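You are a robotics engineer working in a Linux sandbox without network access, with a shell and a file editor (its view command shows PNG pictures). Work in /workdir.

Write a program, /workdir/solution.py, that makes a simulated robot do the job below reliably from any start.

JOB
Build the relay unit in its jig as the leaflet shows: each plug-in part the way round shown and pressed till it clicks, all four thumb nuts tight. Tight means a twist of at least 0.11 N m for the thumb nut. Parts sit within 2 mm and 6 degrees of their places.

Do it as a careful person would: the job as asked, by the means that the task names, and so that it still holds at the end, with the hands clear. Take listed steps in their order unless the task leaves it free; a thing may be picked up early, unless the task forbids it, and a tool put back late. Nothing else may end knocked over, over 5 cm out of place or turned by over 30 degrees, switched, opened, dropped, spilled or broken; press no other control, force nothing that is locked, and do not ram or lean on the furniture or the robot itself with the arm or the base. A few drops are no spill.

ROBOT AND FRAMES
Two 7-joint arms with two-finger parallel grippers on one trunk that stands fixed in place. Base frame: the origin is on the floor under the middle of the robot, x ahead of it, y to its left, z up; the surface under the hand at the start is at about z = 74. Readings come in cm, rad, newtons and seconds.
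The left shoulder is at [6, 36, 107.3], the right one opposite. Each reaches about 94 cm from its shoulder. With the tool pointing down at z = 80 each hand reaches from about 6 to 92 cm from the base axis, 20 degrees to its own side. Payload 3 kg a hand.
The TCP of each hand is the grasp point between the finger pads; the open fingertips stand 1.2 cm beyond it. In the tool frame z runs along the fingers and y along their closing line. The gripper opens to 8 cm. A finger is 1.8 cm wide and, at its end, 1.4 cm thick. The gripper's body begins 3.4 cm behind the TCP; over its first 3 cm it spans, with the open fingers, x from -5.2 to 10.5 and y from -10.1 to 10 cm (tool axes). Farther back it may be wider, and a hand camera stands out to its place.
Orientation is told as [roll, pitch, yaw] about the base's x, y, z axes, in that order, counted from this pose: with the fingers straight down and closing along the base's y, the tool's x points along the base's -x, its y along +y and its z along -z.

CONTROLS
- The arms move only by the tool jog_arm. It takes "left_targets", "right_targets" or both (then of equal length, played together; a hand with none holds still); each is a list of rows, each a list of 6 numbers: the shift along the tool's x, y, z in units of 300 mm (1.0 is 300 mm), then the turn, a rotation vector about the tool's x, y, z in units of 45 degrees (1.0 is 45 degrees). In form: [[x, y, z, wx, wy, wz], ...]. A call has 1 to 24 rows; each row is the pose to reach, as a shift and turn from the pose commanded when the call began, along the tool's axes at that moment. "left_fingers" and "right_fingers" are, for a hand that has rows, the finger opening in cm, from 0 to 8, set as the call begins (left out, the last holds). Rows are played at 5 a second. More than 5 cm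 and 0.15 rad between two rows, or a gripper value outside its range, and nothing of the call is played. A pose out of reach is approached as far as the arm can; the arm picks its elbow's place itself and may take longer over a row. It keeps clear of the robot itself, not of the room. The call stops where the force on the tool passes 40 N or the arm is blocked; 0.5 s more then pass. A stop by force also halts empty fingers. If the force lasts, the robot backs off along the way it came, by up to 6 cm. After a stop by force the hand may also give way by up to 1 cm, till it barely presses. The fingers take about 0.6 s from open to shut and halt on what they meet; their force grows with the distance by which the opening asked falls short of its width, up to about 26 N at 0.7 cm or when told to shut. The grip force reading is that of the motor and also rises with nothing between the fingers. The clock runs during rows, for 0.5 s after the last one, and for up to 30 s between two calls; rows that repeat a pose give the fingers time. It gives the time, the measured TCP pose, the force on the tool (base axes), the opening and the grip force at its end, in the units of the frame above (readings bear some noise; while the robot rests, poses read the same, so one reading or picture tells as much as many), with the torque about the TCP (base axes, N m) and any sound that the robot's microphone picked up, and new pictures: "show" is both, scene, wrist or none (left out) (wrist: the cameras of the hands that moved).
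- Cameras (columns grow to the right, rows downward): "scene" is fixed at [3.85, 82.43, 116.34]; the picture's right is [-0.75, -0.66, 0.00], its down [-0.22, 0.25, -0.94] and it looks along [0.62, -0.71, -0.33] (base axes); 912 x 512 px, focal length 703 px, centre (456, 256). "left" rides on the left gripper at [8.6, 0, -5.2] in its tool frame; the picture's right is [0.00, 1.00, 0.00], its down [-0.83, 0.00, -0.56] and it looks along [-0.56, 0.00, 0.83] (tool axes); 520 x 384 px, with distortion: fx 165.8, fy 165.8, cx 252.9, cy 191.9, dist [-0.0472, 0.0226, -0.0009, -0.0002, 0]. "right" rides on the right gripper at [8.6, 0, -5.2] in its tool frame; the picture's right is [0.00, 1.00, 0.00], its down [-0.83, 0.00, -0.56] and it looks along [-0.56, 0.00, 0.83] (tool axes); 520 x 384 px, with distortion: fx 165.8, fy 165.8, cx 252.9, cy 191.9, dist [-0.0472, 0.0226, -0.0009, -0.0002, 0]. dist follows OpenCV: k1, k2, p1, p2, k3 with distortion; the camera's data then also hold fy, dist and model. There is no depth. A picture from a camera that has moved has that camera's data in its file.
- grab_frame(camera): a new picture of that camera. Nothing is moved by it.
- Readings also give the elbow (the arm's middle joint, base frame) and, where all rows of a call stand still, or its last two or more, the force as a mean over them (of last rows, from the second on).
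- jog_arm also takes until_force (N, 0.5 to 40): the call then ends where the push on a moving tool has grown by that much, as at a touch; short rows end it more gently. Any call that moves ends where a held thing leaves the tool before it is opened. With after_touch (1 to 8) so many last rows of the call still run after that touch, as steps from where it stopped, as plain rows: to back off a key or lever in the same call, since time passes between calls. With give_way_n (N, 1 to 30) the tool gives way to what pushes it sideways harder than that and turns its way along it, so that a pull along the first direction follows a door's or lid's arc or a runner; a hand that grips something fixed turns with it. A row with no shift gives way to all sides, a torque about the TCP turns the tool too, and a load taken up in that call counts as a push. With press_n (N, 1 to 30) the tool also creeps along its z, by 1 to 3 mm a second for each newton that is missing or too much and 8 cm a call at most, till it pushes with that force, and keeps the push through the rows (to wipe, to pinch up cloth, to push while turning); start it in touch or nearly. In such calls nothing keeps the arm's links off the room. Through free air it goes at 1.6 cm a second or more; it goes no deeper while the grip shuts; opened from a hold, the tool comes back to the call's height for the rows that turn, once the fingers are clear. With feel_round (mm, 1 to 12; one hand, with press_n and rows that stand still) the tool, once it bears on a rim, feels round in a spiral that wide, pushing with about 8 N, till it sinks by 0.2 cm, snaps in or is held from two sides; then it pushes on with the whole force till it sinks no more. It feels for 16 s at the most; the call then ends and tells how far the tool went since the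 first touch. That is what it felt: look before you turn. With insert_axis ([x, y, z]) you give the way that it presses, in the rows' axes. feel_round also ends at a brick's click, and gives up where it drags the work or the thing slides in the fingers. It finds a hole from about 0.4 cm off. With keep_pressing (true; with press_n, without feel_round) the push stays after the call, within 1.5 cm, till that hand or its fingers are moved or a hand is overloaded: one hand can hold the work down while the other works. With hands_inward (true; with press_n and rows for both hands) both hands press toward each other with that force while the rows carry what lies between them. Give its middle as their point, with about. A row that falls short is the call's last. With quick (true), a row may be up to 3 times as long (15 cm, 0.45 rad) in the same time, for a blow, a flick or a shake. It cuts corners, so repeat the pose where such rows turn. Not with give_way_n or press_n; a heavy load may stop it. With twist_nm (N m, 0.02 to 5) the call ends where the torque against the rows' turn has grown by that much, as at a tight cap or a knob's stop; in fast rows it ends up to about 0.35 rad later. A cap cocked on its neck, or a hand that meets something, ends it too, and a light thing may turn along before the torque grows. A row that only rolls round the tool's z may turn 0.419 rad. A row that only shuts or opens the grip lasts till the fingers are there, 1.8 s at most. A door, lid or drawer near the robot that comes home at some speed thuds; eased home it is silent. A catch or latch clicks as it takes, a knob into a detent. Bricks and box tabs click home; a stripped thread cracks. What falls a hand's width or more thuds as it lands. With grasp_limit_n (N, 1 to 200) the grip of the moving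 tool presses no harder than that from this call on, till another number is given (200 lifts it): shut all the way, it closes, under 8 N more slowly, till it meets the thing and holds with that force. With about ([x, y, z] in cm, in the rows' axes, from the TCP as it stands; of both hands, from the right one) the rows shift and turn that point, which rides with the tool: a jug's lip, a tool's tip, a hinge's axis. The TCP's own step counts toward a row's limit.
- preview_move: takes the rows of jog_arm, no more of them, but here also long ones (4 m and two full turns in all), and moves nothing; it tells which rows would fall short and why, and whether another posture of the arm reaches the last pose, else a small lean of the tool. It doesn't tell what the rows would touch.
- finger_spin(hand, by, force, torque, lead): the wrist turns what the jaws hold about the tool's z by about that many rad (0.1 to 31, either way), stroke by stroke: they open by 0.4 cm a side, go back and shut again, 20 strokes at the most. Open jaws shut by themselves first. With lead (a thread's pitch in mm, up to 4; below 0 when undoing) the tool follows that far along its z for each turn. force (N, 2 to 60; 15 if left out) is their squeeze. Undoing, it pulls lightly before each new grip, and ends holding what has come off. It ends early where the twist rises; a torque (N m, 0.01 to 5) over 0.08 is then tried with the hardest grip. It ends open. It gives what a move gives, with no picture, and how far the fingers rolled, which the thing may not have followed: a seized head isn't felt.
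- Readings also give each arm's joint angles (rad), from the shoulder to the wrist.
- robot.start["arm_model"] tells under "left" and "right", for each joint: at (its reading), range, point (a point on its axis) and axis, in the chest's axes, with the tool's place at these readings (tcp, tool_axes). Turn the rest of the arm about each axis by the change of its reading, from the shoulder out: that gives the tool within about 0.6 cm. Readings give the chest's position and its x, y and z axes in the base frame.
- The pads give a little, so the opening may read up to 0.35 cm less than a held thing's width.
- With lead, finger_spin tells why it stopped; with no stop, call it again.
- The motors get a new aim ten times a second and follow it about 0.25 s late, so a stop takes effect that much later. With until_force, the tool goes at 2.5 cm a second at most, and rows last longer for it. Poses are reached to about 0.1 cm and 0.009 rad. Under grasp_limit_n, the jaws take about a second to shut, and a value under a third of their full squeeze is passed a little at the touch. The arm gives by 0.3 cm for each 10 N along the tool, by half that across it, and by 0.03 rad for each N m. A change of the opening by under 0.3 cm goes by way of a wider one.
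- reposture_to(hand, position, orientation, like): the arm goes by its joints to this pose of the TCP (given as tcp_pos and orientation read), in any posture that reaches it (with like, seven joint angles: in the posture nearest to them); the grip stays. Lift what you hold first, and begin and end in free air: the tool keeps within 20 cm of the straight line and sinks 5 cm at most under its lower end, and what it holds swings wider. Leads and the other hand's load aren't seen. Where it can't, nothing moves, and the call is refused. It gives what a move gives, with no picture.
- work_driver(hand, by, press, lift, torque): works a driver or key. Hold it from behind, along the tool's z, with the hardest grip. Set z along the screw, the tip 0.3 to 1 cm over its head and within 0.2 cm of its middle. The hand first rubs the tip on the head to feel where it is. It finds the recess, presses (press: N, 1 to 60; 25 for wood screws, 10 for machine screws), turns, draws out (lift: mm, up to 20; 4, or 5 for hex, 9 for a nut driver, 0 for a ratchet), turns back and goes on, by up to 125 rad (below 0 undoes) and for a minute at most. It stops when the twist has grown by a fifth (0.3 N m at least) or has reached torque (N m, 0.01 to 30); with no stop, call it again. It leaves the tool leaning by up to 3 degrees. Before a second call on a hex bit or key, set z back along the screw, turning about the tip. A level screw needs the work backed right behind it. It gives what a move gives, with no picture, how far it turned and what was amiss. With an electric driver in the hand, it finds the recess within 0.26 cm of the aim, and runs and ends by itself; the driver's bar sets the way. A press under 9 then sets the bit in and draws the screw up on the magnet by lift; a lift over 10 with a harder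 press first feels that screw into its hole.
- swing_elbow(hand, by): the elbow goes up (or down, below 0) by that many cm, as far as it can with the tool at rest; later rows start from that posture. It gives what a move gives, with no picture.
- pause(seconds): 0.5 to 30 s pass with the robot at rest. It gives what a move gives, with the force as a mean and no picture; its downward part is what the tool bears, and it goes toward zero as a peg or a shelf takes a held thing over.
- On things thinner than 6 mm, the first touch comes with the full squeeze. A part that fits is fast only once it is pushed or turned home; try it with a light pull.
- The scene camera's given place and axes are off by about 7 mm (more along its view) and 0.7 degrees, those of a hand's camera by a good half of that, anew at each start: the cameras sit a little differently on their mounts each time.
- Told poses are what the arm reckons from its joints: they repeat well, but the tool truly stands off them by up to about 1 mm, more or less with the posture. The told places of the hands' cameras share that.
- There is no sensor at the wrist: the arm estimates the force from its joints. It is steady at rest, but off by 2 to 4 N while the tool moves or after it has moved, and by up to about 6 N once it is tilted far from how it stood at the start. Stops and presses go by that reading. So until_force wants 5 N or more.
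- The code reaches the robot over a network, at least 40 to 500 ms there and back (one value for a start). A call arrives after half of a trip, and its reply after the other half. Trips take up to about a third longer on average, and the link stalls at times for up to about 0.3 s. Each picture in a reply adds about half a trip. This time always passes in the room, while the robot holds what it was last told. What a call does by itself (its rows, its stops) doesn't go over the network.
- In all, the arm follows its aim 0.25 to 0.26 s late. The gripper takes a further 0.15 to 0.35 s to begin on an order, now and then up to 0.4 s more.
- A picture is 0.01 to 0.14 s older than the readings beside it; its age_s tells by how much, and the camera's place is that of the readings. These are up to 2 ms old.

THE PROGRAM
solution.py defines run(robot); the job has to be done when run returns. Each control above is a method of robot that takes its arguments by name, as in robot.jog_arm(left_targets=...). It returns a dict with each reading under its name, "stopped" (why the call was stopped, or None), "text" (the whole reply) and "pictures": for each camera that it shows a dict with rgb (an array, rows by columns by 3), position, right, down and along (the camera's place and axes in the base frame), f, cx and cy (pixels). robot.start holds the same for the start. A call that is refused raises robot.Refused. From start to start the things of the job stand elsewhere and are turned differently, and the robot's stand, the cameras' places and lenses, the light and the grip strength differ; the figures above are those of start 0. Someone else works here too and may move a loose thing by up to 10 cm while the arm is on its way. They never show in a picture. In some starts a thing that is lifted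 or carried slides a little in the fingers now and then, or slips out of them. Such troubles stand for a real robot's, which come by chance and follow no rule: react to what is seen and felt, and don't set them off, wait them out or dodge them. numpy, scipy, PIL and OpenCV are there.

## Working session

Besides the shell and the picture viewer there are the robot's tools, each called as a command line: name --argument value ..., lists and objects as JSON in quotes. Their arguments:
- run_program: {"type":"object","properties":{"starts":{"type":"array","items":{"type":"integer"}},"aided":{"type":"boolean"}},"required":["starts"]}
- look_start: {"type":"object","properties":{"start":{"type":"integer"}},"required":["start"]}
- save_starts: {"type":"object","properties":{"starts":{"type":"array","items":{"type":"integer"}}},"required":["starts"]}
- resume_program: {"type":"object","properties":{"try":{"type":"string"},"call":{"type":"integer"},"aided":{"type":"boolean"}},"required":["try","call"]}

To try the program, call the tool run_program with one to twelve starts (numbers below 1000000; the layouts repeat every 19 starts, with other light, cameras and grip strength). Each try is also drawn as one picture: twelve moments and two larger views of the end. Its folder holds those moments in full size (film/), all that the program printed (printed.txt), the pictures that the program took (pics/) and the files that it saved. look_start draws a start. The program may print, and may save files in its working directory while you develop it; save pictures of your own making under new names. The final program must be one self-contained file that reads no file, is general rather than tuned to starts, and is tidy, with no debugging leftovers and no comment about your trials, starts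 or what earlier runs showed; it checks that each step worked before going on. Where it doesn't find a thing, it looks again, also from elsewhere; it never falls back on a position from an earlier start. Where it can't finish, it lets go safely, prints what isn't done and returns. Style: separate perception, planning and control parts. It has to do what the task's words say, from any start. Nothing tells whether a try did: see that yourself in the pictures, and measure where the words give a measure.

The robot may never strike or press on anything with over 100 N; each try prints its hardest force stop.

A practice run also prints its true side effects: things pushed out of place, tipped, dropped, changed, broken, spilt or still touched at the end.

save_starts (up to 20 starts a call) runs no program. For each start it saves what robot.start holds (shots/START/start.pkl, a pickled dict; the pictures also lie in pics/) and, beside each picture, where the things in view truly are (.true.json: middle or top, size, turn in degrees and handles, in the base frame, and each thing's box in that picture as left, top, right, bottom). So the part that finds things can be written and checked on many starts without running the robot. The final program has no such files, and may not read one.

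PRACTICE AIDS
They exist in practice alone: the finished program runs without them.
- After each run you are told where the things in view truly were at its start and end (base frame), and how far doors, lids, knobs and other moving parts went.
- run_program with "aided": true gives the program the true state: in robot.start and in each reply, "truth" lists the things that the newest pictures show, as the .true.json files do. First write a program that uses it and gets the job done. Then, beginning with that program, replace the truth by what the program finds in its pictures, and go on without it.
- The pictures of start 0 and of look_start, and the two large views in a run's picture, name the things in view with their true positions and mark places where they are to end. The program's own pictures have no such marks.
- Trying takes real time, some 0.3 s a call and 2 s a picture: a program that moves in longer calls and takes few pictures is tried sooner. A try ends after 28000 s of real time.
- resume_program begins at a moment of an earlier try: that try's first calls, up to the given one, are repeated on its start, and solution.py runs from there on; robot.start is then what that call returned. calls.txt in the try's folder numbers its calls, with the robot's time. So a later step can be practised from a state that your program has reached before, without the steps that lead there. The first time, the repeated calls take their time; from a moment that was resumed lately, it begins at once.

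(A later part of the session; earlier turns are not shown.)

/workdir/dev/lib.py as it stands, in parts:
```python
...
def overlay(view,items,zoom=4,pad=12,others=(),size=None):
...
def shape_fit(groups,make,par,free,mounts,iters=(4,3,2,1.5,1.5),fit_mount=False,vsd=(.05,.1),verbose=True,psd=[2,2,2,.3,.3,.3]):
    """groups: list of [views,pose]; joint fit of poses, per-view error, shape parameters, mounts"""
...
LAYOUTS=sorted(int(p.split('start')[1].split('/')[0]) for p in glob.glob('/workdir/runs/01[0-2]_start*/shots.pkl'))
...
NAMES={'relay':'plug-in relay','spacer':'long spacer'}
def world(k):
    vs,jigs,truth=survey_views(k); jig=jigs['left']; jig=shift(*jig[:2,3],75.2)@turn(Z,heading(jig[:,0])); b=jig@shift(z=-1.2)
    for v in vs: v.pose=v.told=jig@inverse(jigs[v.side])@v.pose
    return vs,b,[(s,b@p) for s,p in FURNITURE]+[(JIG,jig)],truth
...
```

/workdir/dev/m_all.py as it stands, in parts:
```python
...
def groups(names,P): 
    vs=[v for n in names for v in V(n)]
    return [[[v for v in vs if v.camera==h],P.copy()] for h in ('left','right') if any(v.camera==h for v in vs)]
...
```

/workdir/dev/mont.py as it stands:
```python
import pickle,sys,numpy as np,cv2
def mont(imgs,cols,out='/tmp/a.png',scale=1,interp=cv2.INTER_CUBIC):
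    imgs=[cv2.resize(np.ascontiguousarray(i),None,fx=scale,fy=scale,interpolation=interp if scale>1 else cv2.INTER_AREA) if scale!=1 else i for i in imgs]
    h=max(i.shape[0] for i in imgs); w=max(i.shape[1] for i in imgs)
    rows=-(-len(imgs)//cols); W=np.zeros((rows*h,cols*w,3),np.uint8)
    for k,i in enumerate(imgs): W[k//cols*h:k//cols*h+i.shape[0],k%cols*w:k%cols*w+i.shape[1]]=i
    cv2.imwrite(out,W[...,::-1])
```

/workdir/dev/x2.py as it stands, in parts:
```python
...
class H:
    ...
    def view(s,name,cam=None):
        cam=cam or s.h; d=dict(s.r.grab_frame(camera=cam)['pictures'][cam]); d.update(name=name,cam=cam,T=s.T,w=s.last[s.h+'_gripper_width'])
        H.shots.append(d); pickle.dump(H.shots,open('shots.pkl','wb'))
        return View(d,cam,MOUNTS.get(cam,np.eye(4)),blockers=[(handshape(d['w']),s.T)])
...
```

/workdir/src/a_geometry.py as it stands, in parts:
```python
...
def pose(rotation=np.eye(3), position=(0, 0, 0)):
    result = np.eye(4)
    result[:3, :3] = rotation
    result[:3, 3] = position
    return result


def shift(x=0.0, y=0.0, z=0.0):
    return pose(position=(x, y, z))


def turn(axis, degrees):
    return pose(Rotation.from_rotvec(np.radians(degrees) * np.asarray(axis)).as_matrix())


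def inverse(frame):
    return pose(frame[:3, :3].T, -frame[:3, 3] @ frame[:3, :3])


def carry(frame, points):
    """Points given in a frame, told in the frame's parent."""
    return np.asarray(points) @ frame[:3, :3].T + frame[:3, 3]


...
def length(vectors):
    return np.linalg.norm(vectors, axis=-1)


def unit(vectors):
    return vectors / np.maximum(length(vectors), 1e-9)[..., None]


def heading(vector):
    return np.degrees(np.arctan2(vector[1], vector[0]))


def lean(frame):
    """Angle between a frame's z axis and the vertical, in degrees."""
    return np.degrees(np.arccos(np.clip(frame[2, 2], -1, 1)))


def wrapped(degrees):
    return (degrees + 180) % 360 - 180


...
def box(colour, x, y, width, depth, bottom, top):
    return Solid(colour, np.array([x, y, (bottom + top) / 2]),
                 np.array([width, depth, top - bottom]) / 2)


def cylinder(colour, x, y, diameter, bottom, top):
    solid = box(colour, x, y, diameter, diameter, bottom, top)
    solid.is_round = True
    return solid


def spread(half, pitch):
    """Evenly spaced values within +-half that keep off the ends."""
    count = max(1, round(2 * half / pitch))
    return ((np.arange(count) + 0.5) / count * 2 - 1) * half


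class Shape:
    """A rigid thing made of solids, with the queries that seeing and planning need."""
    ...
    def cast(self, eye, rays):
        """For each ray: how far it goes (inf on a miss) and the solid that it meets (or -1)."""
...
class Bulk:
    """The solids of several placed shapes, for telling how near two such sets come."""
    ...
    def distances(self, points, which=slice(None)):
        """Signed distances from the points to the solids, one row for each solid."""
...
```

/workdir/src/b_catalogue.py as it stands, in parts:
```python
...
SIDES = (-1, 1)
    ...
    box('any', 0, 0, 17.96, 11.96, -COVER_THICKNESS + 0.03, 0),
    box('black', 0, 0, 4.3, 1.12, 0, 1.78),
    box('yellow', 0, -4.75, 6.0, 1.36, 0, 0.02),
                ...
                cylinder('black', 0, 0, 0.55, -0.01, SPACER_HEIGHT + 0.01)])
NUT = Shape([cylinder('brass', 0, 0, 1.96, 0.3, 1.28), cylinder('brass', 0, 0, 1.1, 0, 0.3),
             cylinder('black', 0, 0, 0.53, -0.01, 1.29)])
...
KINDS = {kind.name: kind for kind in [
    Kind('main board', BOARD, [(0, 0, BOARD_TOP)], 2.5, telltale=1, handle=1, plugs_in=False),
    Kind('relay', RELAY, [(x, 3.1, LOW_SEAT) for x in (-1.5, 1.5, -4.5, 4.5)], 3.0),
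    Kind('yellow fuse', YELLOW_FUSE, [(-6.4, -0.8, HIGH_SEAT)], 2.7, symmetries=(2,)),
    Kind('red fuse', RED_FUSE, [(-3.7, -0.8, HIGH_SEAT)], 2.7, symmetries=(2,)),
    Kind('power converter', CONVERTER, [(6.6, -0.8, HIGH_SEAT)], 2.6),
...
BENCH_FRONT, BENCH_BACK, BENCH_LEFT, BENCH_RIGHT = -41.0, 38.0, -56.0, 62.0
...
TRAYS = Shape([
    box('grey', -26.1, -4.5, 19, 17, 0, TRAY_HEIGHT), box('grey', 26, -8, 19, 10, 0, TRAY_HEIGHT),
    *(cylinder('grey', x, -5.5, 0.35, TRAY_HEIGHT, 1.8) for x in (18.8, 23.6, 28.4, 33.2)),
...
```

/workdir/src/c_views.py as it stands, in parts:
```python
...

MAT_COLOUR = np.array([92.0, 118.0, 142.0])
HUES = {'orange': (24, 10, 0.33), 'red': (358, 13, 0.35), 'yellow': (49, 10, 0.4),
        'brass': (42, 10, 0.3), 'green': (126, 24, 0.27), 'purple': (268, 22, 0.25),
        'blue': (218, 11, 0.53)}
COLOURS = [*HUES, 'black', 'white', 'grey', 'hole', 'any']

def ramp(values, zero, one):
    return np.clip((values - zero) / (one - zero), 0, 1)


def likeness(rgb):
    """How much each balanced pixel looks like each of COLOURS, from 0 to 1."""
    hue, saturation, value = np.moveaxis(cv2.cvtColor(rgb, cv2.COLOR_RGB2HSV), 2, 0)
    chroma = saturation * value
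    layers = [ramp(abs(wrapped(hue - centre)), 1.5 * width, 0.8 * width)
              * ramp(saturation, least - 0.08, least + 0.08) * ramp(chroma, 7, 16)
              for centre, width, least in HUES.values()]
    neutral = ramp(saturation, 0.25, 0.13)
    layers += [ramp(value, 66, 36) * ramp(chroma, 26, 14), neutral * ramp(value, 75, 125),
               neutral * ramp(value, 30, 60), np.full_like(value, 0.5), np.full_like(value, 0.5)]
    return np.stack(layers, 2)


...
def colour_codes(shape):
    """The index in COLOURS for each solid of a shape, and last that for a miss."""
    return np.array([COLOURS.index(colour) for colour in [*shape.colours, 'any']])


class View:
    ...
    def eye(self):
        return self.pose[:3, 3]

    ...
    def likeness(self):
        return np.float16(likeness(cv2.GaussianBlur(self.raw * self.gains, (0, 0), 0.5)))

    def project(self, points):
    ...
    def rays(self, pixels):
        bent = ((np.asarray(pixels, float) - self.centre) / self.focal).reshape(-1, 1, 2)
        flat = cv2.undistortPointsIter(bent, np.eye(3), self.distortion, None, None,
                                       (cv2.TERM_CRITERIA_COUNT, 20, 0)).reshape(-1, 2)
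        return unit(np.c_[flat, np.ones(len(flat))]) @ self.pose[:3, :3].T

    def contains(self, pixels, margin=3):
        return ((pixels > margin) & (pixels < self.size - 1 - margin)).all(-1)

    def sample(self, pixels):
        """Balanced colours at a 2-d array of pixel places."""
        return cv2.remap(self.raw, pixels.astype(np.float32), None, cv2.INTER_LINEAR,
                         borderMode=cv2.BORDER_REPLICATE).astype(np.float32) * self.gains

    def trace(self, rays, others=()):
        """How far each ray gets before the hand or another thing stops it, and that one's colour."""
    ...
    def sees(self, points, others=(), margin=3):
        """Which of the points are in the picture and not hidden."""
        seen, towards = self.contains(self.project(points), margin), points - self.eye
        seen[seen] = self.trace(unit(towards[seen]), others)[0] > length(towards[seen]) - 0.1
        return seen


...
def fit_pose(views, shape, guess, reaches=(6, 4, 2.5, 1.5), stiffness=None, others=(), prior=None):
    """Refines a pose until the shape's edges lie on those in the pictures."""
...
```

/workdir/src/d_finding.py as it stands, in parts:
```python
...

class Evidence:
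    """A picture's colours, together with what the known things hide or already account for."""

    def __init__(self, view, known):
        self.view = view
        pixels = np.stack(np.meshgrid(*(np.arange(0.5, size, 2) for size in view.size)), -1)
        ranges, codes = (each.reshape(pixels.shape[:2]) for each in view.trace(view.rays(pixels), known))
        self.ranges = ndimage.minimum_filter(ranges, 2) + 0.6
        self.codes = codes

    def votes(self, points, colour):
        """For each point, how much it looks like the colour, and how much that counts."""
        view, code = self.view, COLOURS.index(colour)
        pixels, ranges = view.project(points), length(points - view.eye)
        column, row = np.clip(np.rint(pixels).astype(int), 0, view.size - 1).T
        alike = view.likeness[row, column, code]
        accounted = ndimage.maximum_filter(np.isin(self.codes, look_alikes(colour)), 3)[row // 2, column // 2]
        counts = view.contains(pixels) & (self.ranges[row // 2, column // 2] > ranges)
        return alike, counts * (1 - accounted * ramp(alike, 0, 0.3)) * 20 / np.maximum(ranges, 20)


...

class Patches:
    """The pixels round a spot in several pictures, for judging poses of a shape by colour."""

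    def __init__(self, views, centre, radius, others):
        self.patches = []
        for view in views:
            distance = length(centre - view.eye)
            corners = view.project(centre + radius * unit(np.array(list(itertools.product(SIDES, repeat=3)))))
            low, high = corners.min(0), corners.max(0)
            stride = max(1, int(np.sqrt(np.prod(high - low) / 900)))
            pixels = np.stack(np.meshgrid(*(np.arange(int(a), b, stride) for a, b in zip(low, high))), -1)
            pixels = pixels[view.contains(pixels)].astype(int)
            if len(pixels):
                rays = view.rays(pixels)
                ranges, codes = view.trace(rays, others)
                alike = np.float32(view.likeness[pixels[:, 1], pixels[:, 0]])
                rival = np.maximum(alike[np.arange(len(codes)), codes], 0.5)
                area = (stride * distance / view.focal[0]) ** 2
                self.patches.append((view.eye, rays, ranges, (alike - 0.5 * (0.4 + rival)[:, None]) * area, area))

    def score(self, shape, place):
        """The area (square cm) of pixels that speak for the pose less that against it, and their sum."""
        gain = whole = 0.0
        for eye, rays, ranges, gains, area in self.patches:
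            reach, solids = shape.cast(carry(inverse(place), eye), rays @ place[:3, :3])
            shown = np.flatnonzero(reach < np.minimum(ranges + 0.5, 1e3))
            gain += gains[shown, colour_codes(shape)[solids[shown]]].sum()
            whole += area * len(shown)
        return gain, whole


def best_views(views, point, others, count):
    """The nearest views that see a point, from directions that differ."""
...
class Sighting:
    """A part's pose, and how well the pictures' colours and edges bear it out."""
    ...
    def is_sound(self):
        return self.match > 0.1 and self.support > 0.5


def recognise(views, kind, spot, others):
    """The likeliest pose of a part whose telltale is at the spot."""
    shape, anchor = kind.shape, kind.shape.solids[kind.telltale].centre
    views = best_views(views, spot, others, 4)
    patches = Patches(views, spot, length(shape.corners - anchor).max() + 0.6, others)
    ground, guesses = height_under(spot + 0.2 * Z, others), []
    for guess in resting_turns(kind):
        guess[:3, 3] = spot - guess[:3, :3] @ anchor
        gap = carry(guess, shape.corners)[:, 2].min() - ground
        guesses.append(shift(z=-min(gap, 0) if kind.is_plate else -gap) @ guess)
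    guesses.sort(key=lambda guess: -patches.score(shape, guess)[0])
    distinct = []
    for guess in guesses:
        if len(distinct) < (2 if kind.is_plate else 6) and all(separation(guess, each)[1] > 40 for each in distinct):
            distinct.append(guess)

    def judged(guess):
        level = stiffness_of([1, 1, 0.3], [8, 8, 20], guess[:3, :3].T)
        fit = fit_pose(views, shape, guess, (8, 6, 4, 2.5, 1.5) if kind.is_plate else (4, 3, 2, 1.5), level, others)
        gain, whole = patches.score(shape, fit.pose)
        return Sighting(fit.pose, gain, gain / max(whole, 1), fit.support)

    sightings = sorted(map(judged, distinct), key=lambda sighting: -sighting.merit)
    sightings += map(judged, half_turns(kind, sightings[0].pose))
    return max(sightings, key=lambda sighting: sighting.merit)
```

View /tmp/a.png

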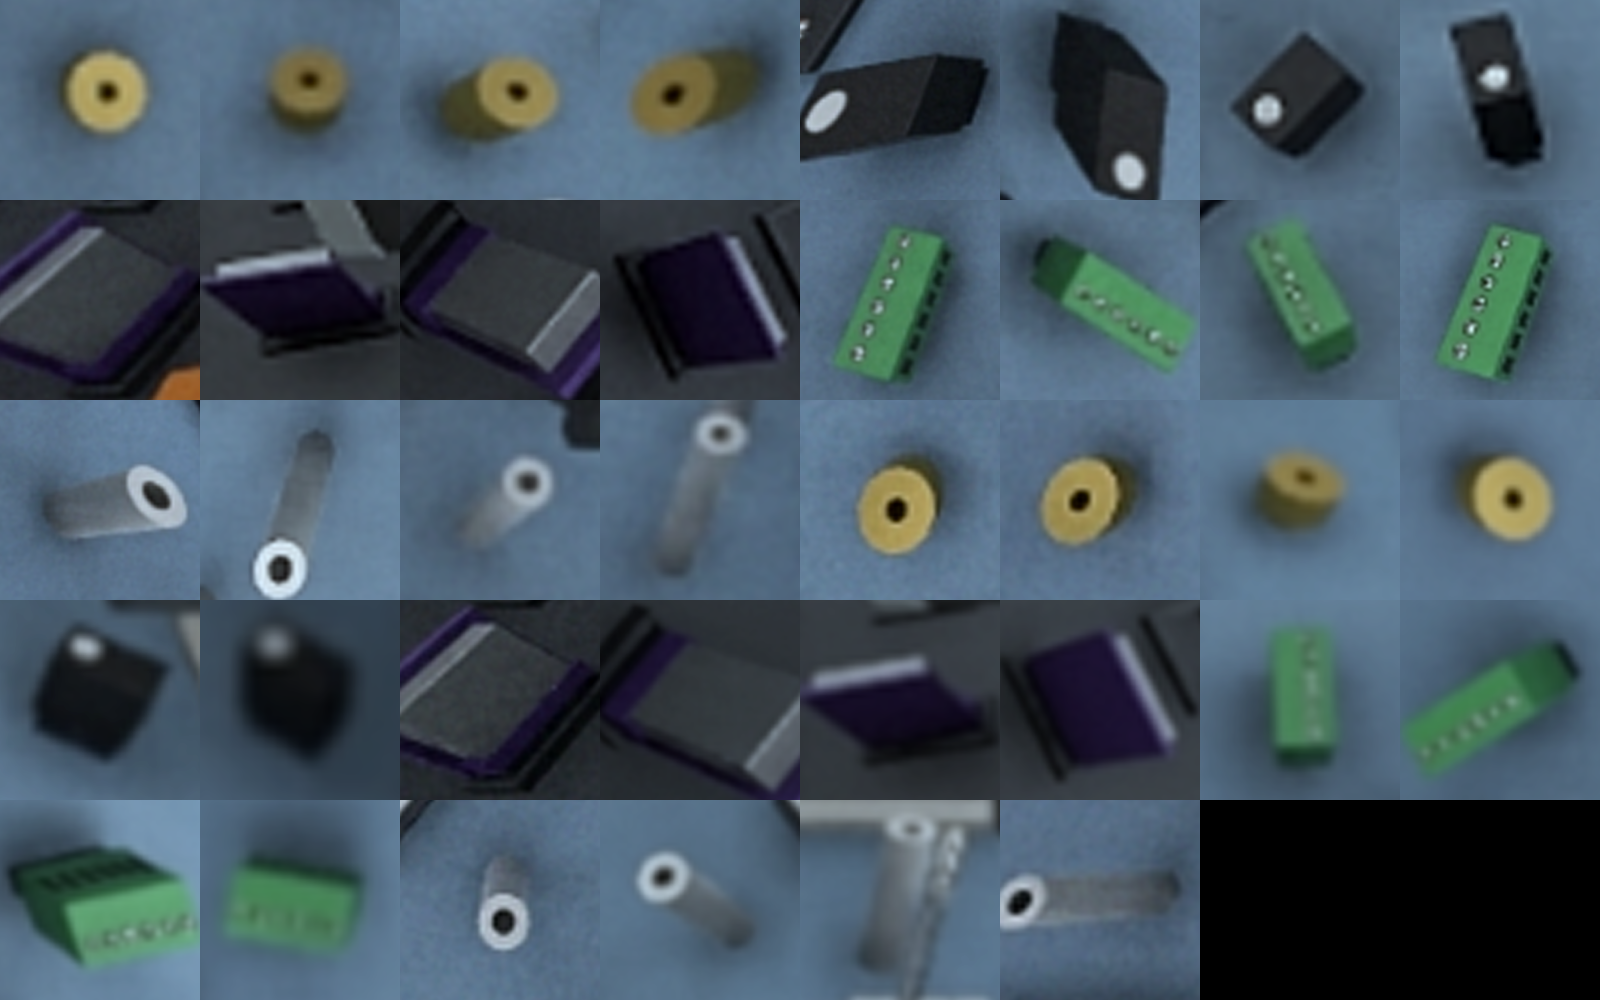

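```bash
cd /workdir && python3 - <<'EOF'
p='/workdir/src/c_views.py'; s=open(p).read()
s=s.replace("[92.0, 118.0, 142.0]","[101.0, 119.0, 133.0]"); open(p,'w').write(s)
p='/workdir/src/d_finding.py'; s=open(p).read()
s=s.replace("""            corners = view.project(centre + radius * unit(np.array(list(itertools.product(SIDES, repeat=3)))))
            low, high = corners.min(0), corners.max(0)
""","""            ball = view.project(centre + radius * unit(np.array(list(itertools.product((-1, 0, 1), repeat=3)))))
            low, high = np.maximum(ball.min(0), 0), np.minimum(ball.max(0), view.size)
""").replace("np.prod(high - low) / 900","abs(np.prod(high - low)) / 900"); open(p,'w').write(s)
EOF
cat > /tmp/t.py <<'EOF'
import sys; sys.path.insert(0,'/workdir/dev')
from lib import *
G={n:[] for n in KINDS}
for k in LAYOUTS:
    vs,b,known,truth=world(k); items=[]
    for n,kind in KINDS.items():
        for t in truth:
            if t['name']==NAMES.get(n,n) and t['tilt']<9:
                items.append((kind,shift(*t['centre'])@turn(Z,t['yaw'])@shift(z=-kind.shape.middle[2])))
    for kind,P in items:
        oth=known+[(q.shape,p) for q,p in items if p is not P]; c=carry(P,kind.shape.middle)
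        V=[v for v in best_views(vs,c,oth,5) if length(v.eye-c)<(36 if kind.is_plate else 27) and (kind.is_plate or v.sees(carry(P,kind.shape.corners*[1,1,.8]+[0,0,.5]),oth).all())]
        if len(V)>=2:
            f=fit_pose(V,kind.shape,P,others=oth); import copy
            if f.support>.5: G[kind.name].append([[copy.copy(v) for v in V],f.pose,P])
pickle.dump({n:[([(v.raw,v.gains,v.pose,v.focal,v.centre,v.distortion,v.tool) for v in V],p,P) for V,p,P in g[:14]] for n,g in G.items()},open('/tmp/groups.pkl','wb'))
for n,g in G.items():
    kind=KINDS[n]; S={}
    for V,P,_ in g:
        for v in V:
            px=v.project(carry(P,kind.shape.corners)); lo,hi=px.min(0).astype(int),px.max(0).astype(int)
            q=np.stack(np.meshgrid(np.arange(lo[0],hi[0]),np.arange(lo[1],hi[1])),-1); r=v.rays(q)
            d,s=kind.shape.cast(carry(inverse(P),v.eye),r@P[:3,:3]); s[v.trace(r)[0]<d]=-1; c=colour_codes(kind.shape)[s].reshape(q.shape[:2])
            ok=(ndimage.minimum_filter(c,3)==ndimage.maximum_filter(c,3))&v.contains(q); hsv=cv2.cvtColor(v.sample(q),cv2.COLOR_RGB2HSV); L=likeness(v.sample(q))
            for cc in set(c[ok]): S.setdefault(COLOURS[cc],[]).append(np.c_[hsv[ok&(c==cc)],L[ok&(c==cc)][:,cc]])
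    for c,a in S.items():
        if c=='any': continue
        a=np.vstack(a); h0=HUES.get(c,[0])[0]; a[:,0]=wrapped(a[:,0]-h0)+h0; q=np.percentile(a,[10,50,90],axis=0)
        print(n,len(g),c,len(a),'H',q[:,0].round(),'S',q[:,1].round(2),'V',q[:,2].round(),'L %.2f'%a[:,3].mean())
EOF
python3 /tmp/t.py
```

```text
main board 12 green 122110 H [126. 139. 146.] S [0.2  0.43 0.6 ] V [ 52.  75. 113.] L 0.79
main board 12 purple 5623 H [252. 261. 266.] S [0.33 0.46 0.66] V [31. 57. 88.] L 0.93
main board 12 blue 16019 H [210. 216. 218.] S [0.56 0.65 0.8 ] V [ 51. 103. 152.] L 0.89
main board 12 black 20166 H [-165. -132.  158.] S [0.07 0.16 0.49] V [ 9. 29. 45.] L 0.92
main board 12 white 6349 H [29. 47. 87.] S [0.03 0.06 0.09] V [ 77. 118. 165.] L 0.69
main board 12 red 3961 H [360. 364. 370.] S [0.45 0.6  0.83] V [32. 60. 88.] L 0.92
main board 12 yellow 3124 H [43. 45. 50.] S [0.52 0.68 0.88] V [ 49.  80. 123.] L 0.97
main board 12 brass 5 H [61. 63. 70.] S [0.22 0.23 0.24] V [155. 163. 171.] L 0.00
relay 29 orange 39247 H [21. 24. 26.] S [0.51 0.66 0.75] V [ 83. 143. 180.] L 0.99
relay 29 white 2555 H [13. 29. 61.] S [0.02 0.05 0.11] V [172. 196. 213.] L 0.98
relay 29 black 69 H [-155. -124.  -26.] S [0.1  0.19 0.36] V [18. 22. 27.] L 0.98
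yellow fuse 8 yellow 6708 H [45. 47. 51.] S [0.5  0.64 0.78] V [ 91. 168. 195.] L 0.97
yellow fuse 8 grey 56 H [ 34.  43. 100.] S [0.07 0.12 0.42] V [ 60. 173. 257.] L 0.65
red fuse 5 red 3210 H [356. 361. 362.] S [0.51 0.63 0.75] V [ 78. 141. 161.] L 0.99
red fuse 5 grey 37 H [-1.  3. 13.] S [0.1  0.19 0.37] V [100. 140. 196.] L 0.44
power converter 8 white 425 H [-26.  36.  47.] S [0.01 0.04 0.06] V [174. 193. 217.] L 1.00
power converter 8 black 10937 H [-159. -131.   78.] S [0.02 0.06 0.23] V [24. 41. 53.] L 0.77
terminal plug 7 green 7492 H [122. 126. 133.] S [0.36 0.43 0.47] V [ 95. 136. 156.] L 0.99
terminal plug 7 black 14 H [138. 140. 143.] S [0.5  0.59 0.67] V [28. 31. 49.] L 0.46
terminal plug 7 grey 8 H [ 93. 111. 131.] S [0.06 0.08 0.14] V [ 91. 122. 182.] L 0.97
spacer 31 white 18817 H [-167. -148.  141.] S [0.01 0.04 0.09] V [ 92. 122. 195.] L 0.77
spacer 31 black 956 H [-39.  40. 114.] S [0.02 0.08 0.15] V [29. 43. 56.] L 0.72
guard cover 15 hole 652 H [-159. -154. -150.] S [0.18 0.21 0.23] V [ 90. 110. 126.] L 0.50
guard cover 15 yellow 14889 H [47. 48. 50.] S [0.54 0.67 0.75] V [123. 167. 195.] L 0.96
guard cover 15 black 17794 H [-148. -135. -121.] S [0.1  0.14 0.31] V [29. 56. 68.] L 0.45
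thumb nut 1 brass 376 H [41. 42. 47.] S [0.45 0.53 0.58] V [ 79. 187. 199.] L 0.97
thumb nut 1 black 6 H [23. 33. 37.] S [1. 1. 1.] V [17. 21. 42.] L 0.40
```

```bash
cd /workdir && python3 - <<'EOF'
p='/workdir/src/c_views.py'; s=open(p).read()
old=s[s.index("HUES = {"):s.index("def ramp")]
s=s.replace(old,'''HUES = {'orange': (24, 10, 0.33), 'red': (0, 12, 0.35), 'yellow': (48, 10, 0.38),
        'brass': (43, 11, 0.27), 'green': (133, 24, 0.22), 'purple': (264, 22, 0.25),
        'blue': (216, 11, 0.48)}
COLOURS = [*HUES, 'black', 'dark', 'white', 'grey', 'hole', 'any']


''')
old=s[s.index("    neutral = ramp"):s.index("    return np.stack(layers")]
s=s.replace(old,'''    neutral, dull = ramp(saturation, 0.19, 0.1), ramp(chroma, 24, 13)
    layers += [dull * ramp(value, 68, 42), dull * ramp(value, 95, 70), neutral * ramp(value, 62, 105),
               ramp(saturation, 0.3, 0.15) * ramp(value, 25, 50), *[np.full_like(value, 0.45)] * 2]
''')
open(p,'w').write(s)
p='/workdir/src/b_catalogue.py'; s=open(p).read()
s=s.replace("box('grey', -26.1","box('dark', -26.1").replace("box('grey', 26, -8","box('dark', 26, -8").replace("box('black', 0, 0, 4.3, 1.12","box('dark', 0, 0, 4.3, 1.12").replace("cylinder('brass', 0, 0, 1.1, 0, 0.3)","cylinder('brass', 0, 0, 1.4, 0, 0.3)")
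open(p,'w').write(s)
p='/workdir/src/d_finding.py'; s=open(p).read()
old=s[s.index("class Evidence"):s.index("class Patches")]
s=s.replace(old,'''class Ballot:
    """Lets several pictures vote on the colour of each point in a box, leaving known things out."""

    def __init__(self, views, known, frame, low, high):
        axes = [np.arange(start, end, 0.4) for start, end in zip(low, high)]
        self.grid = np.float32(carry(frame, np.stack(np.meshgrid(*axes, indexing='ij'), -1)))
        points, self.voters = self.grid.reshape(-1, 3), []
        for view in views:
            coarse = np.stack(np.meshgrid(*(np.arange(0.5, size, 2) for size in view.size)), -1)
            free, codes = (each.reshape(coarse.shape[:2]) for each in view.trace(view.rays(coarse), known))
            pixels, ranges = view.project(points), length(points - view.eye)
            column, row = np.int16(np.clip(np.rint(pixels), 0, view.size - 1)).T
            seen = view.contains(pixels) & (ndimage.minimum_filter(free, 2)[row // 2, column // 2] > ranges - 0.6)
            weights = np.float32(20 / np.maximum(ranges[seen], 20))
            self.voters.append((view, codes, seen, row[seen], column[seen], weights))

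    def shares(self, colour):
        warm = ('orange', 'yellow', 'brass')
        akin = [COLOURS.index(each) for each in (warm if colour in warm else [colour])]
        total, weight = np.zeros(self.grid[..., 0].size), np.full(self.grid[..., 0].size, 0.7)
        for view, codes, seen, row, column, weights in self.voters:
            alike = np.float32(view.likeness[..., COLOURS.index(colour)])[row, column]
            accounted = ndimage.maximum_filter(np.isin(codes, akin), 3)[row // 2, column // 2]
            counts = weights * (1 - accounted * ramp(alike, 0, 0.3))
            total[seen] += alike * counts
            weight[seen] += counts
        return (total / weight).reshape(self.grid.shape[:3])

    def spots(self, colour, most=14):
        """The middles of the small volumes that all pictures show in a colour, the clearest first."""
        share = self.shares(colour)
        contrast = ndimage.gaussian_filter(share, 0.7) - 0.7 * ndimage.uniform_filter(share, (15, 15, 1))
        for _ in range(most):
            peak = np.unravel_index(contrast.argmax(), contrast.shape)
            if contrast[peak] < 0.16:
                return
            around = tuple(slice(max(index - 12, 0), index + 13) for index in peak[:2])
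            excess = np.maximum(share[around] - 0.65 * share[peak], 0)
            blobs, _ = ndimage.label(excess > 0)
            excess *= blobs == blobs[peak[0] - around[0].start, peak[1] - around[1].start, peak[2]]
            spot = np.average(self.grid[around].reshape(-1, 3), 0, excess.ravel())
            for centre in (spot, self.grid[peak]):
                contrast[length(self.grid[:, :, 0, :2] - centre[:2]) < 1.7] = 0
            yield spot


''')
s=s.replace('''    guesses.sort(key=lambda guess: -patches.score(shape, guess)[0])
    distinct = []
''','''    guesses.sort(key=lambda guess: -patches.score(shape, guess)[0])
    gain, whole = patches.score(shape, guesses[0])
    if gain <= -0.12 * whole:
        return Sighting(guesses[0], 0, 0, 0)
    distinct = []
''')
s=s.replace('''            gain += gains[shown, colour_codes(shape)[solids[shown]]].sum()
            whole += area * len(shown)
''','''            codes = colour_codes(shape)[solids[shown]]
            telling = codes < COLOURS.index('hole')
            gain += gains[shown[telling], codes[telling]].sum()
            whole += area * telling.sum()
''')
s=s.replace('''        return self.match > 0.1 and self.support > 0.5
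''','''        return self.match > 0.08 and self.support > 0.5 and self.match + self.support > 0.75

    @property
    def is_certain(self):
        return self.match > 0.2 and self.support > 0.7
''')
s+='''

def find_parts(views, ballot, kind, count, known):
    """The poses of up to count parts of a kind, besides the known things."""
    sightings = []
    for spot in ballot.spots(kind.colour):
        others = [*known, *((kind.shape, each.pose) for each in sightings)]
        taken = Bulk(others)
        if taken.distances(spot[None]).min() > -0.1:
            sighting = recognise(views, kind, spot, others)
            middle = carry(sighting.pose, kind.shape.middle)
            if sighting.is_sound and taken.distances(middle[None]).min() > 0.2:
                sightings.append(sighting)
        if sum(each.is_certain for each in sightings) >= count:
            break
    return sorted(sightings, key=lambda each: -each.match - each.support)[:count]
'''
open(p,'w').write(s)
EOF
cat > dev/t_find.py <<'EOF'
import sys; sys.path.insert(0,'/workdir/dev')
from lib import *
for k in map(int,sys.argv[1:]):
    vs,b,known,truth=world(k); t0=time.time(); out=[]; line=[]
    for plates in (True,False):
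        ballot=Ballot(vs,known,b,(BENCH_LEFT,BENCH_FRONT,.3),(BENCH_RIGHT,BENCH_BACK,4))
        for kind in KINDS.values():
            if kind.is_plate!=plates: continue
            S=find_parts(vs,ballot,kind,len(kind.seats),known)
            if len(S)<len(kind.seats): print(k,kind.name,'MISSING',len(kind.seats)-len(S))
            for s in S:
                c=carry(s.pose,kind.shape.middle); known.append((kind.shape,s.pose)); out.append((kind.name,s.pose))
                T=[t for t in truth if t['name']==NAMES.get(kind.name,kind.name)]
                t=min(T,key=lambda t:length(c-t['centre'])) if T else None; t=t if t and length(c-t['centre'])<3 else None
                dy=wrapped(heading(s.pose[:,0])-t['yaw']) if t else 0
                if kind.is_round or abs(s.pose[2,0])>.7: dy=0
                elif kind.symmetries: dy=wrapped(2*dy)/2
                bad=(length(c-t['centre'])>.3 or abs(dy)>5 or min(abs(lean(s.pose)-t['tilt']),abs(180-lean(s.pose)-t['tilt']) if kind.name=='spacer' else 99)>6) if t else (kind.name!='thumb nut' or lean(s.pose)>8)
                if bad or not s.is_certain: print(k,'BAD' if bad else '',kind.name,c.round(1),'m%.2f s%.2f lean%.0f'%(s.match,s.support,lean(s.pose)),*(((c-t['centre']).round(1),round(dy),t['tilt']) if t and bad else ()))
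    print(k,'t %.0f'%(time.time()-t0)); pickle.dump((b,out),open('/tmp/found%d.pkl'%k,'wb'))
EOF
python3 dev/t_find.py 0 1 2 3 4 5 6 8 > /tmp/o1 & python3 dev/t_find.py 9 11 12 13 14 15 17 > /tmp/o2; wait; cat /tmp/o1 /tmp/o2
```

```text
0 BAD thumb nut [ 39.6 -14.8  74.8] m0.35 s0.75 lean80
0 t 19
1 BAD logic card [55.8 12.8 77. ] m0.16 s0.71 lean179 [0.  0.2 0.8] -1 0
1 BAD thumb nut [ 68.1 -25.5  74.8] m0.37 s0.68 lean92 [0.  0.3 0.2] 0 0
1 BAD thumb nut [ 46.4 -19.8  74.9] m0.45 s0.54 lean84
1 t 23
2  power converter [41.9 -6.  75.3] m0.16 s0.98 lean1
2 BAD spacer [ 75.7 -18.   74.5] m0.52 s0.53 lean91
2  thumb nut [53.3 38.9 75.4] m0.43 s0.54 lean8
2 BAD thumb nut [ 47.3 -19.2  74.9] m0.31 s0.61 lean104
2 t 30
3 BAD relay [91.9 20.6 75.3] m0.27 s0.84 lean7 [ 0.  -0.1 -0.2] 1 0
3  red fuse [56.8 20.3 75.8] m0.31 s0.62 lean1
3  logic card [55.8 22.5 76.2] m0.18 s0.75 lean4
3  terminal plug [38.1 10.  75.1] m0.34 s0.65 lean2
3 BAD thumb nut [ 69.7 -17.2  74.8] m0.35 s0.66 lean90
3 t 34
4 BAD terminal plug [70.9 21.6 74.7] m0.42 s0.81 lean91 [-0.   0.2 -0. ] 179 90
4 BAD terminal plug [51.8 30.9 75.4] m0.40 s0.51 lean10 [ 0.   0.1 -0.2] -2 21
4 BAD thumb nut [56.  -0.3 74.7] m0.41 s0.92 lean8
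4 BAD thumb nut [ 46.5 -31.3  74.8] m0.24 s0.79 lean87
4 t 26
5 BAD logic card [55.7 17.5 76.3] m0.23 s0.58 lean3 [-0.1 -0.1  0.1] -6 0
5 BAD terminal plug [82.2 23.9 75.2] m0.44 s0.54 lean1 [-0.   0.1  0. ] 180 0
5  spacer [ 55.3 -18.5  75.9] m0.19 s0.85 lean1
5 BAD thumb nut [ 49.5 -15.   74.9] m0.42 s0.58 lean104
5 BAD thumb nut [ 46.1 -35.9  74.9] m0.24 s0.65 lean92
5 t 32
6  terminal plug [ 39.2 -11.9  75.2] m0.43 s0.69 lean1
6 BAD spacer [ 76.8 -17.8  74.8] m0.45 s0.61 lean90
6 BAD thumb nut [53.2 48.9 75.6] m0.45 s0.61 lean179
6 BAD thumb nut [ 36.4 -19.4  74.8] m0.38 s0.67 lean95
6 t 31
8 power converter MISSING 1
8  terminal plug [44.3 29.1 75.1] m0.40 s0.68 lean1
8 BAD thumb nut [46.9 -4.1 74.8] m0.42 s0.73 lean82
8 BAD thumb nut [58.1 48.9 75.7] m0.45 s0.56 lean178
8 BAD thumb nut [ 63.  -18.4  74.9] m0.43 s0.54 lean85
8 t 35
9  terminal plug [61.9 35.  75.2] m0.41 s0.64 lean1
9 BAD thumb nut [ 73.4 -14.8  74.9] m0.36 s0.66 lean95
9 BAD thumb nut [ 47.7 -17.3  74.8] m0.37 s0.60 lean87
9 BAD thumb nut [ 43.6 -25.2  74.7] m0.29 s0.62 lean97
9 t 31
11  power converter [72.5  1.5 75.3] m0.19 s0.95 lean1
11 BAD spacer [ 61.8 -18.1  74.8] m0.34 s0.63 lean94 [-1.   0.3  0.1] 0 95
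11 t 27
12 BAD logic card [55.8 17.6 77. ] m0.12 s0.71 lean179 [-0.   0.   0.8] -1 0
12  terminal plug [35.  -1.5 75.2] m0.39 s0.68 lean1
12 BAD terminal plug [60.6  8.5 74.7] m0.31 s0.74 lean90 [-0.  0.  0.] -179 90
12 BAD thumb nut [ 62.5 -51.3  74.8] m0.42 s0.64 lean81
12 BAD thumb nut [ 36.1 -45.2  74.7] m0.32 s0.71 lean81
12 BAD thumb nut [53.3 44.  75.6] m0.44 s0.52 lean175
12 BAD thumb nut [ 41.8 -11.   74.9] m0.26 s0.60 lean92
12 t 33
13 BAD thumb nut [ 73.3 -16.8  74.8] m0.38 s0.63 lean92
13 t 22
14  terminal plug [58.1 32.3 75.7] m0.49 s0.70 lean1
14  terminal plug [34.5  9.7 75.2] m0.38 s0.62 lean1
14 BAD thumb nut [ 53.2 -49.1  74.9] m0.48 s0.70 lean92
14 t 25
15 power converter MISSING 1
15  logic card [55.8 17.8 76.1] m0.22 s0.68 lean2
15  terminal plug [38.9 -9.6 75.1] m0.35 s0.64 lean1
15  terminal plug [40.3  1.3 75.1] m0.40 s0.56 lean2
15 BAD thumb nut [ 47.9 -11.5  74.6] m0.40 s0.87 lean13
15 BAD thumb nut [ 63.7 -21.3  74.8] m0.42 s0.60 lean93
15 t 34
17  relay [84.6 26.2 75.5] m0.13 s0.76 lean2
17 BAD logic card [55.8 22.5 76.1] m0.18 s0.68 lean8 [ 0.  -0.1 -0.1] 1 0
17 BAD thumb nut [ 74.  -12.6  74.9] m0.38 s0.69 lean93
17 BAD thumb nut [53.1 49.  75.6] m0.45 s0.57 lean175
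17 t 24
```

```bash
cd /workdir && cat > dev/m_shapes.py <<'EOF'
import sys; sys.path.insert(0,'/workdir/dev')
from lib import *
import copy
MK={
'thumb nut':(lambda p:Shape([cylinder('brass',0,0,p['d'],p['b'],p['h']),cylinder('brass',0,0,p['c'],0,p['b']),cylinder('black',0,0,p['o'],-.01,p['h']+.01)]),dict(d=1.96,b=.3,h=1.28,c=1.4,o=.53)),
'power converter':(lambda p:Shape([box('black',0,0,p['w'],p['l'],p['b'],p['h']),box('black',0,0,p['fw'],p['fl'],0,p['b']),cylinder('white',0,p['y'],p['d'],p['h'],p['h']+.04)]),dict(w=1.54,l=2.64,b=.62,h=2.57,fw=1.2,fl=2.4,y=.75,d=.7)),
'terminal plug':(lambda p:Shape([box('green',0,0,p['w'],p['l'],p['b'],p['h']),box('black',0,0,p['fw'],p['fl'],0,p['b']),*(cylinder('grey',x,p['y'],.3,p['h'],p['h']+.04) for x in spread(1.5,.5))]),dict(w=3.14,l=1.44,b=.63,h=2.38,fw=2.82,fl=1.,y=.2)),
'logic card':(lambda p:Shape([box('purple',p['x0']+p['t']/2,0,p['t'],p['l'],.6,p['h']),box('purple',0,0,.6,3.,0,.6),box('grey',(p['x0']+p['t']+p['x1'])/2,0,p['x1']-p['x0']-p['t'],p['cl'],p['cb'],p['ch'])]),dict(x0=-.35,t=.2,l=3.35,h=3.45,x1=.37,cl=2.8,cb=1.,ch=3.2)),
'relay':(lambda p:Shape([box('orange',0,0,p['w'],p['l'],p['b'],p['h']),box('black',0,0,p['fw'],p['fl'],0,p['b']),box('white',0,p['y'],p['mw'],p['ml'],p['h'],p['h']+.04)]),dict(w=1.24,l=2.85,b=.62,h=2.97,fw=1.,fl=2.4,y=.95,mw=.8,ml=.68)),
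'spacer':(lambda p:Shape([cylinder('white',0,0,p['d'],0,p['h']),cylinder('black',0,0,p['o'],-.01,p['h']+.01)]),dict(d=1.19,h=4,o=.55)),
}
if __name__=='__main__':
    G={n:[] for n in MK}
    for k in LAYOUTS:
        vs,b,known,truth=world(k); F=pickle.load(open('/tmp/found%d.pkl'%k,'rb'))[1]
        for n,P in F:
            if n not in MK or len(G[n])>=12: continue
            sh=KINDS[n].shape; c=carry(P,sh.middle); oth=known+[(KINDS[m].shape,p) for m,p in F if p is not P]
            if n=='logic card': P=shift(*c[:2],74.5)@turn(Z,-90)
            elif n=='thumb nut' and c[2]<75: P=shift(*c[:2],74)
            elif lean(P)>5 or P[2,3]>74.2: continue
            else: P=shift(*P[:2,3],74)@turn(Z,heading(P[:,0]))
            V=[v for v in best_views(vs,c,oth,6) if length(v.eye-c)<(34 if n=='logic card' else 28) and v.sees(carry(P,sh.corners*[1,1,.8]+[0,0,.5]),oth).all()]
            if len(V)>=4: G[n].append([[copy.copy(v) for v in V],P])
    ims=[]
    for n,(make,par) in MK.items():
        print(n,len(G[n]),end=' ')
        par,_=shape_fit(G[n],make,par,[k for k in par if k!='x0'],dict(left=np.eye(4),right=np.eye(4)),vsd=(.04,.03),psd=[1,1,.03,.003,.003,.3],iters=(3,3,2,1.5,1.5,1.5))
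        for g in G[n][:2]: ims+=[overlay(v,[(make(par),g[1])],size=230,pad=5) for v in g[0][:4]]
    mont(ims[:32],8)
EOF
python3 dev/m_shapes.py
```

```text
thumb nut 4 res 0.153 d=1.952(10) b=0.375(49) h=1.224(39) c=1.400(300) o=0.476(27)
power converter 1 res 0.138 w=1.521(20) l=2.630(22) b=0.577(77) h=2.526(57) fw=1.241(71) fl=2.264(128) y=0.691(18) d=0.716(23)
terminal plug 2 res 0.410 w=3.129(19) l=1.451(14) b=0.291(63) h=2.327(46) fw=2.820(300) fl=1.000(300) y=0.220(9)
logic card 6 res 0.358 t=0.158(10) l=3.338(14) h=3.280(12) x1=0.389(14) cl=2.755(17) cb=0.893(18) ch=2.959(13)
relay 7 res 0.243 w=1.243(7) l=2.841(9) b=0.596(25) h=2.857(21) fw=1.017(35) fl=2.552(47) y=0.939(8) mw=0.814(18) ml=0.669(14)
spacer 12 res 0.237 d=1.198(4) h=3.956(14) o=0.507(7)
```

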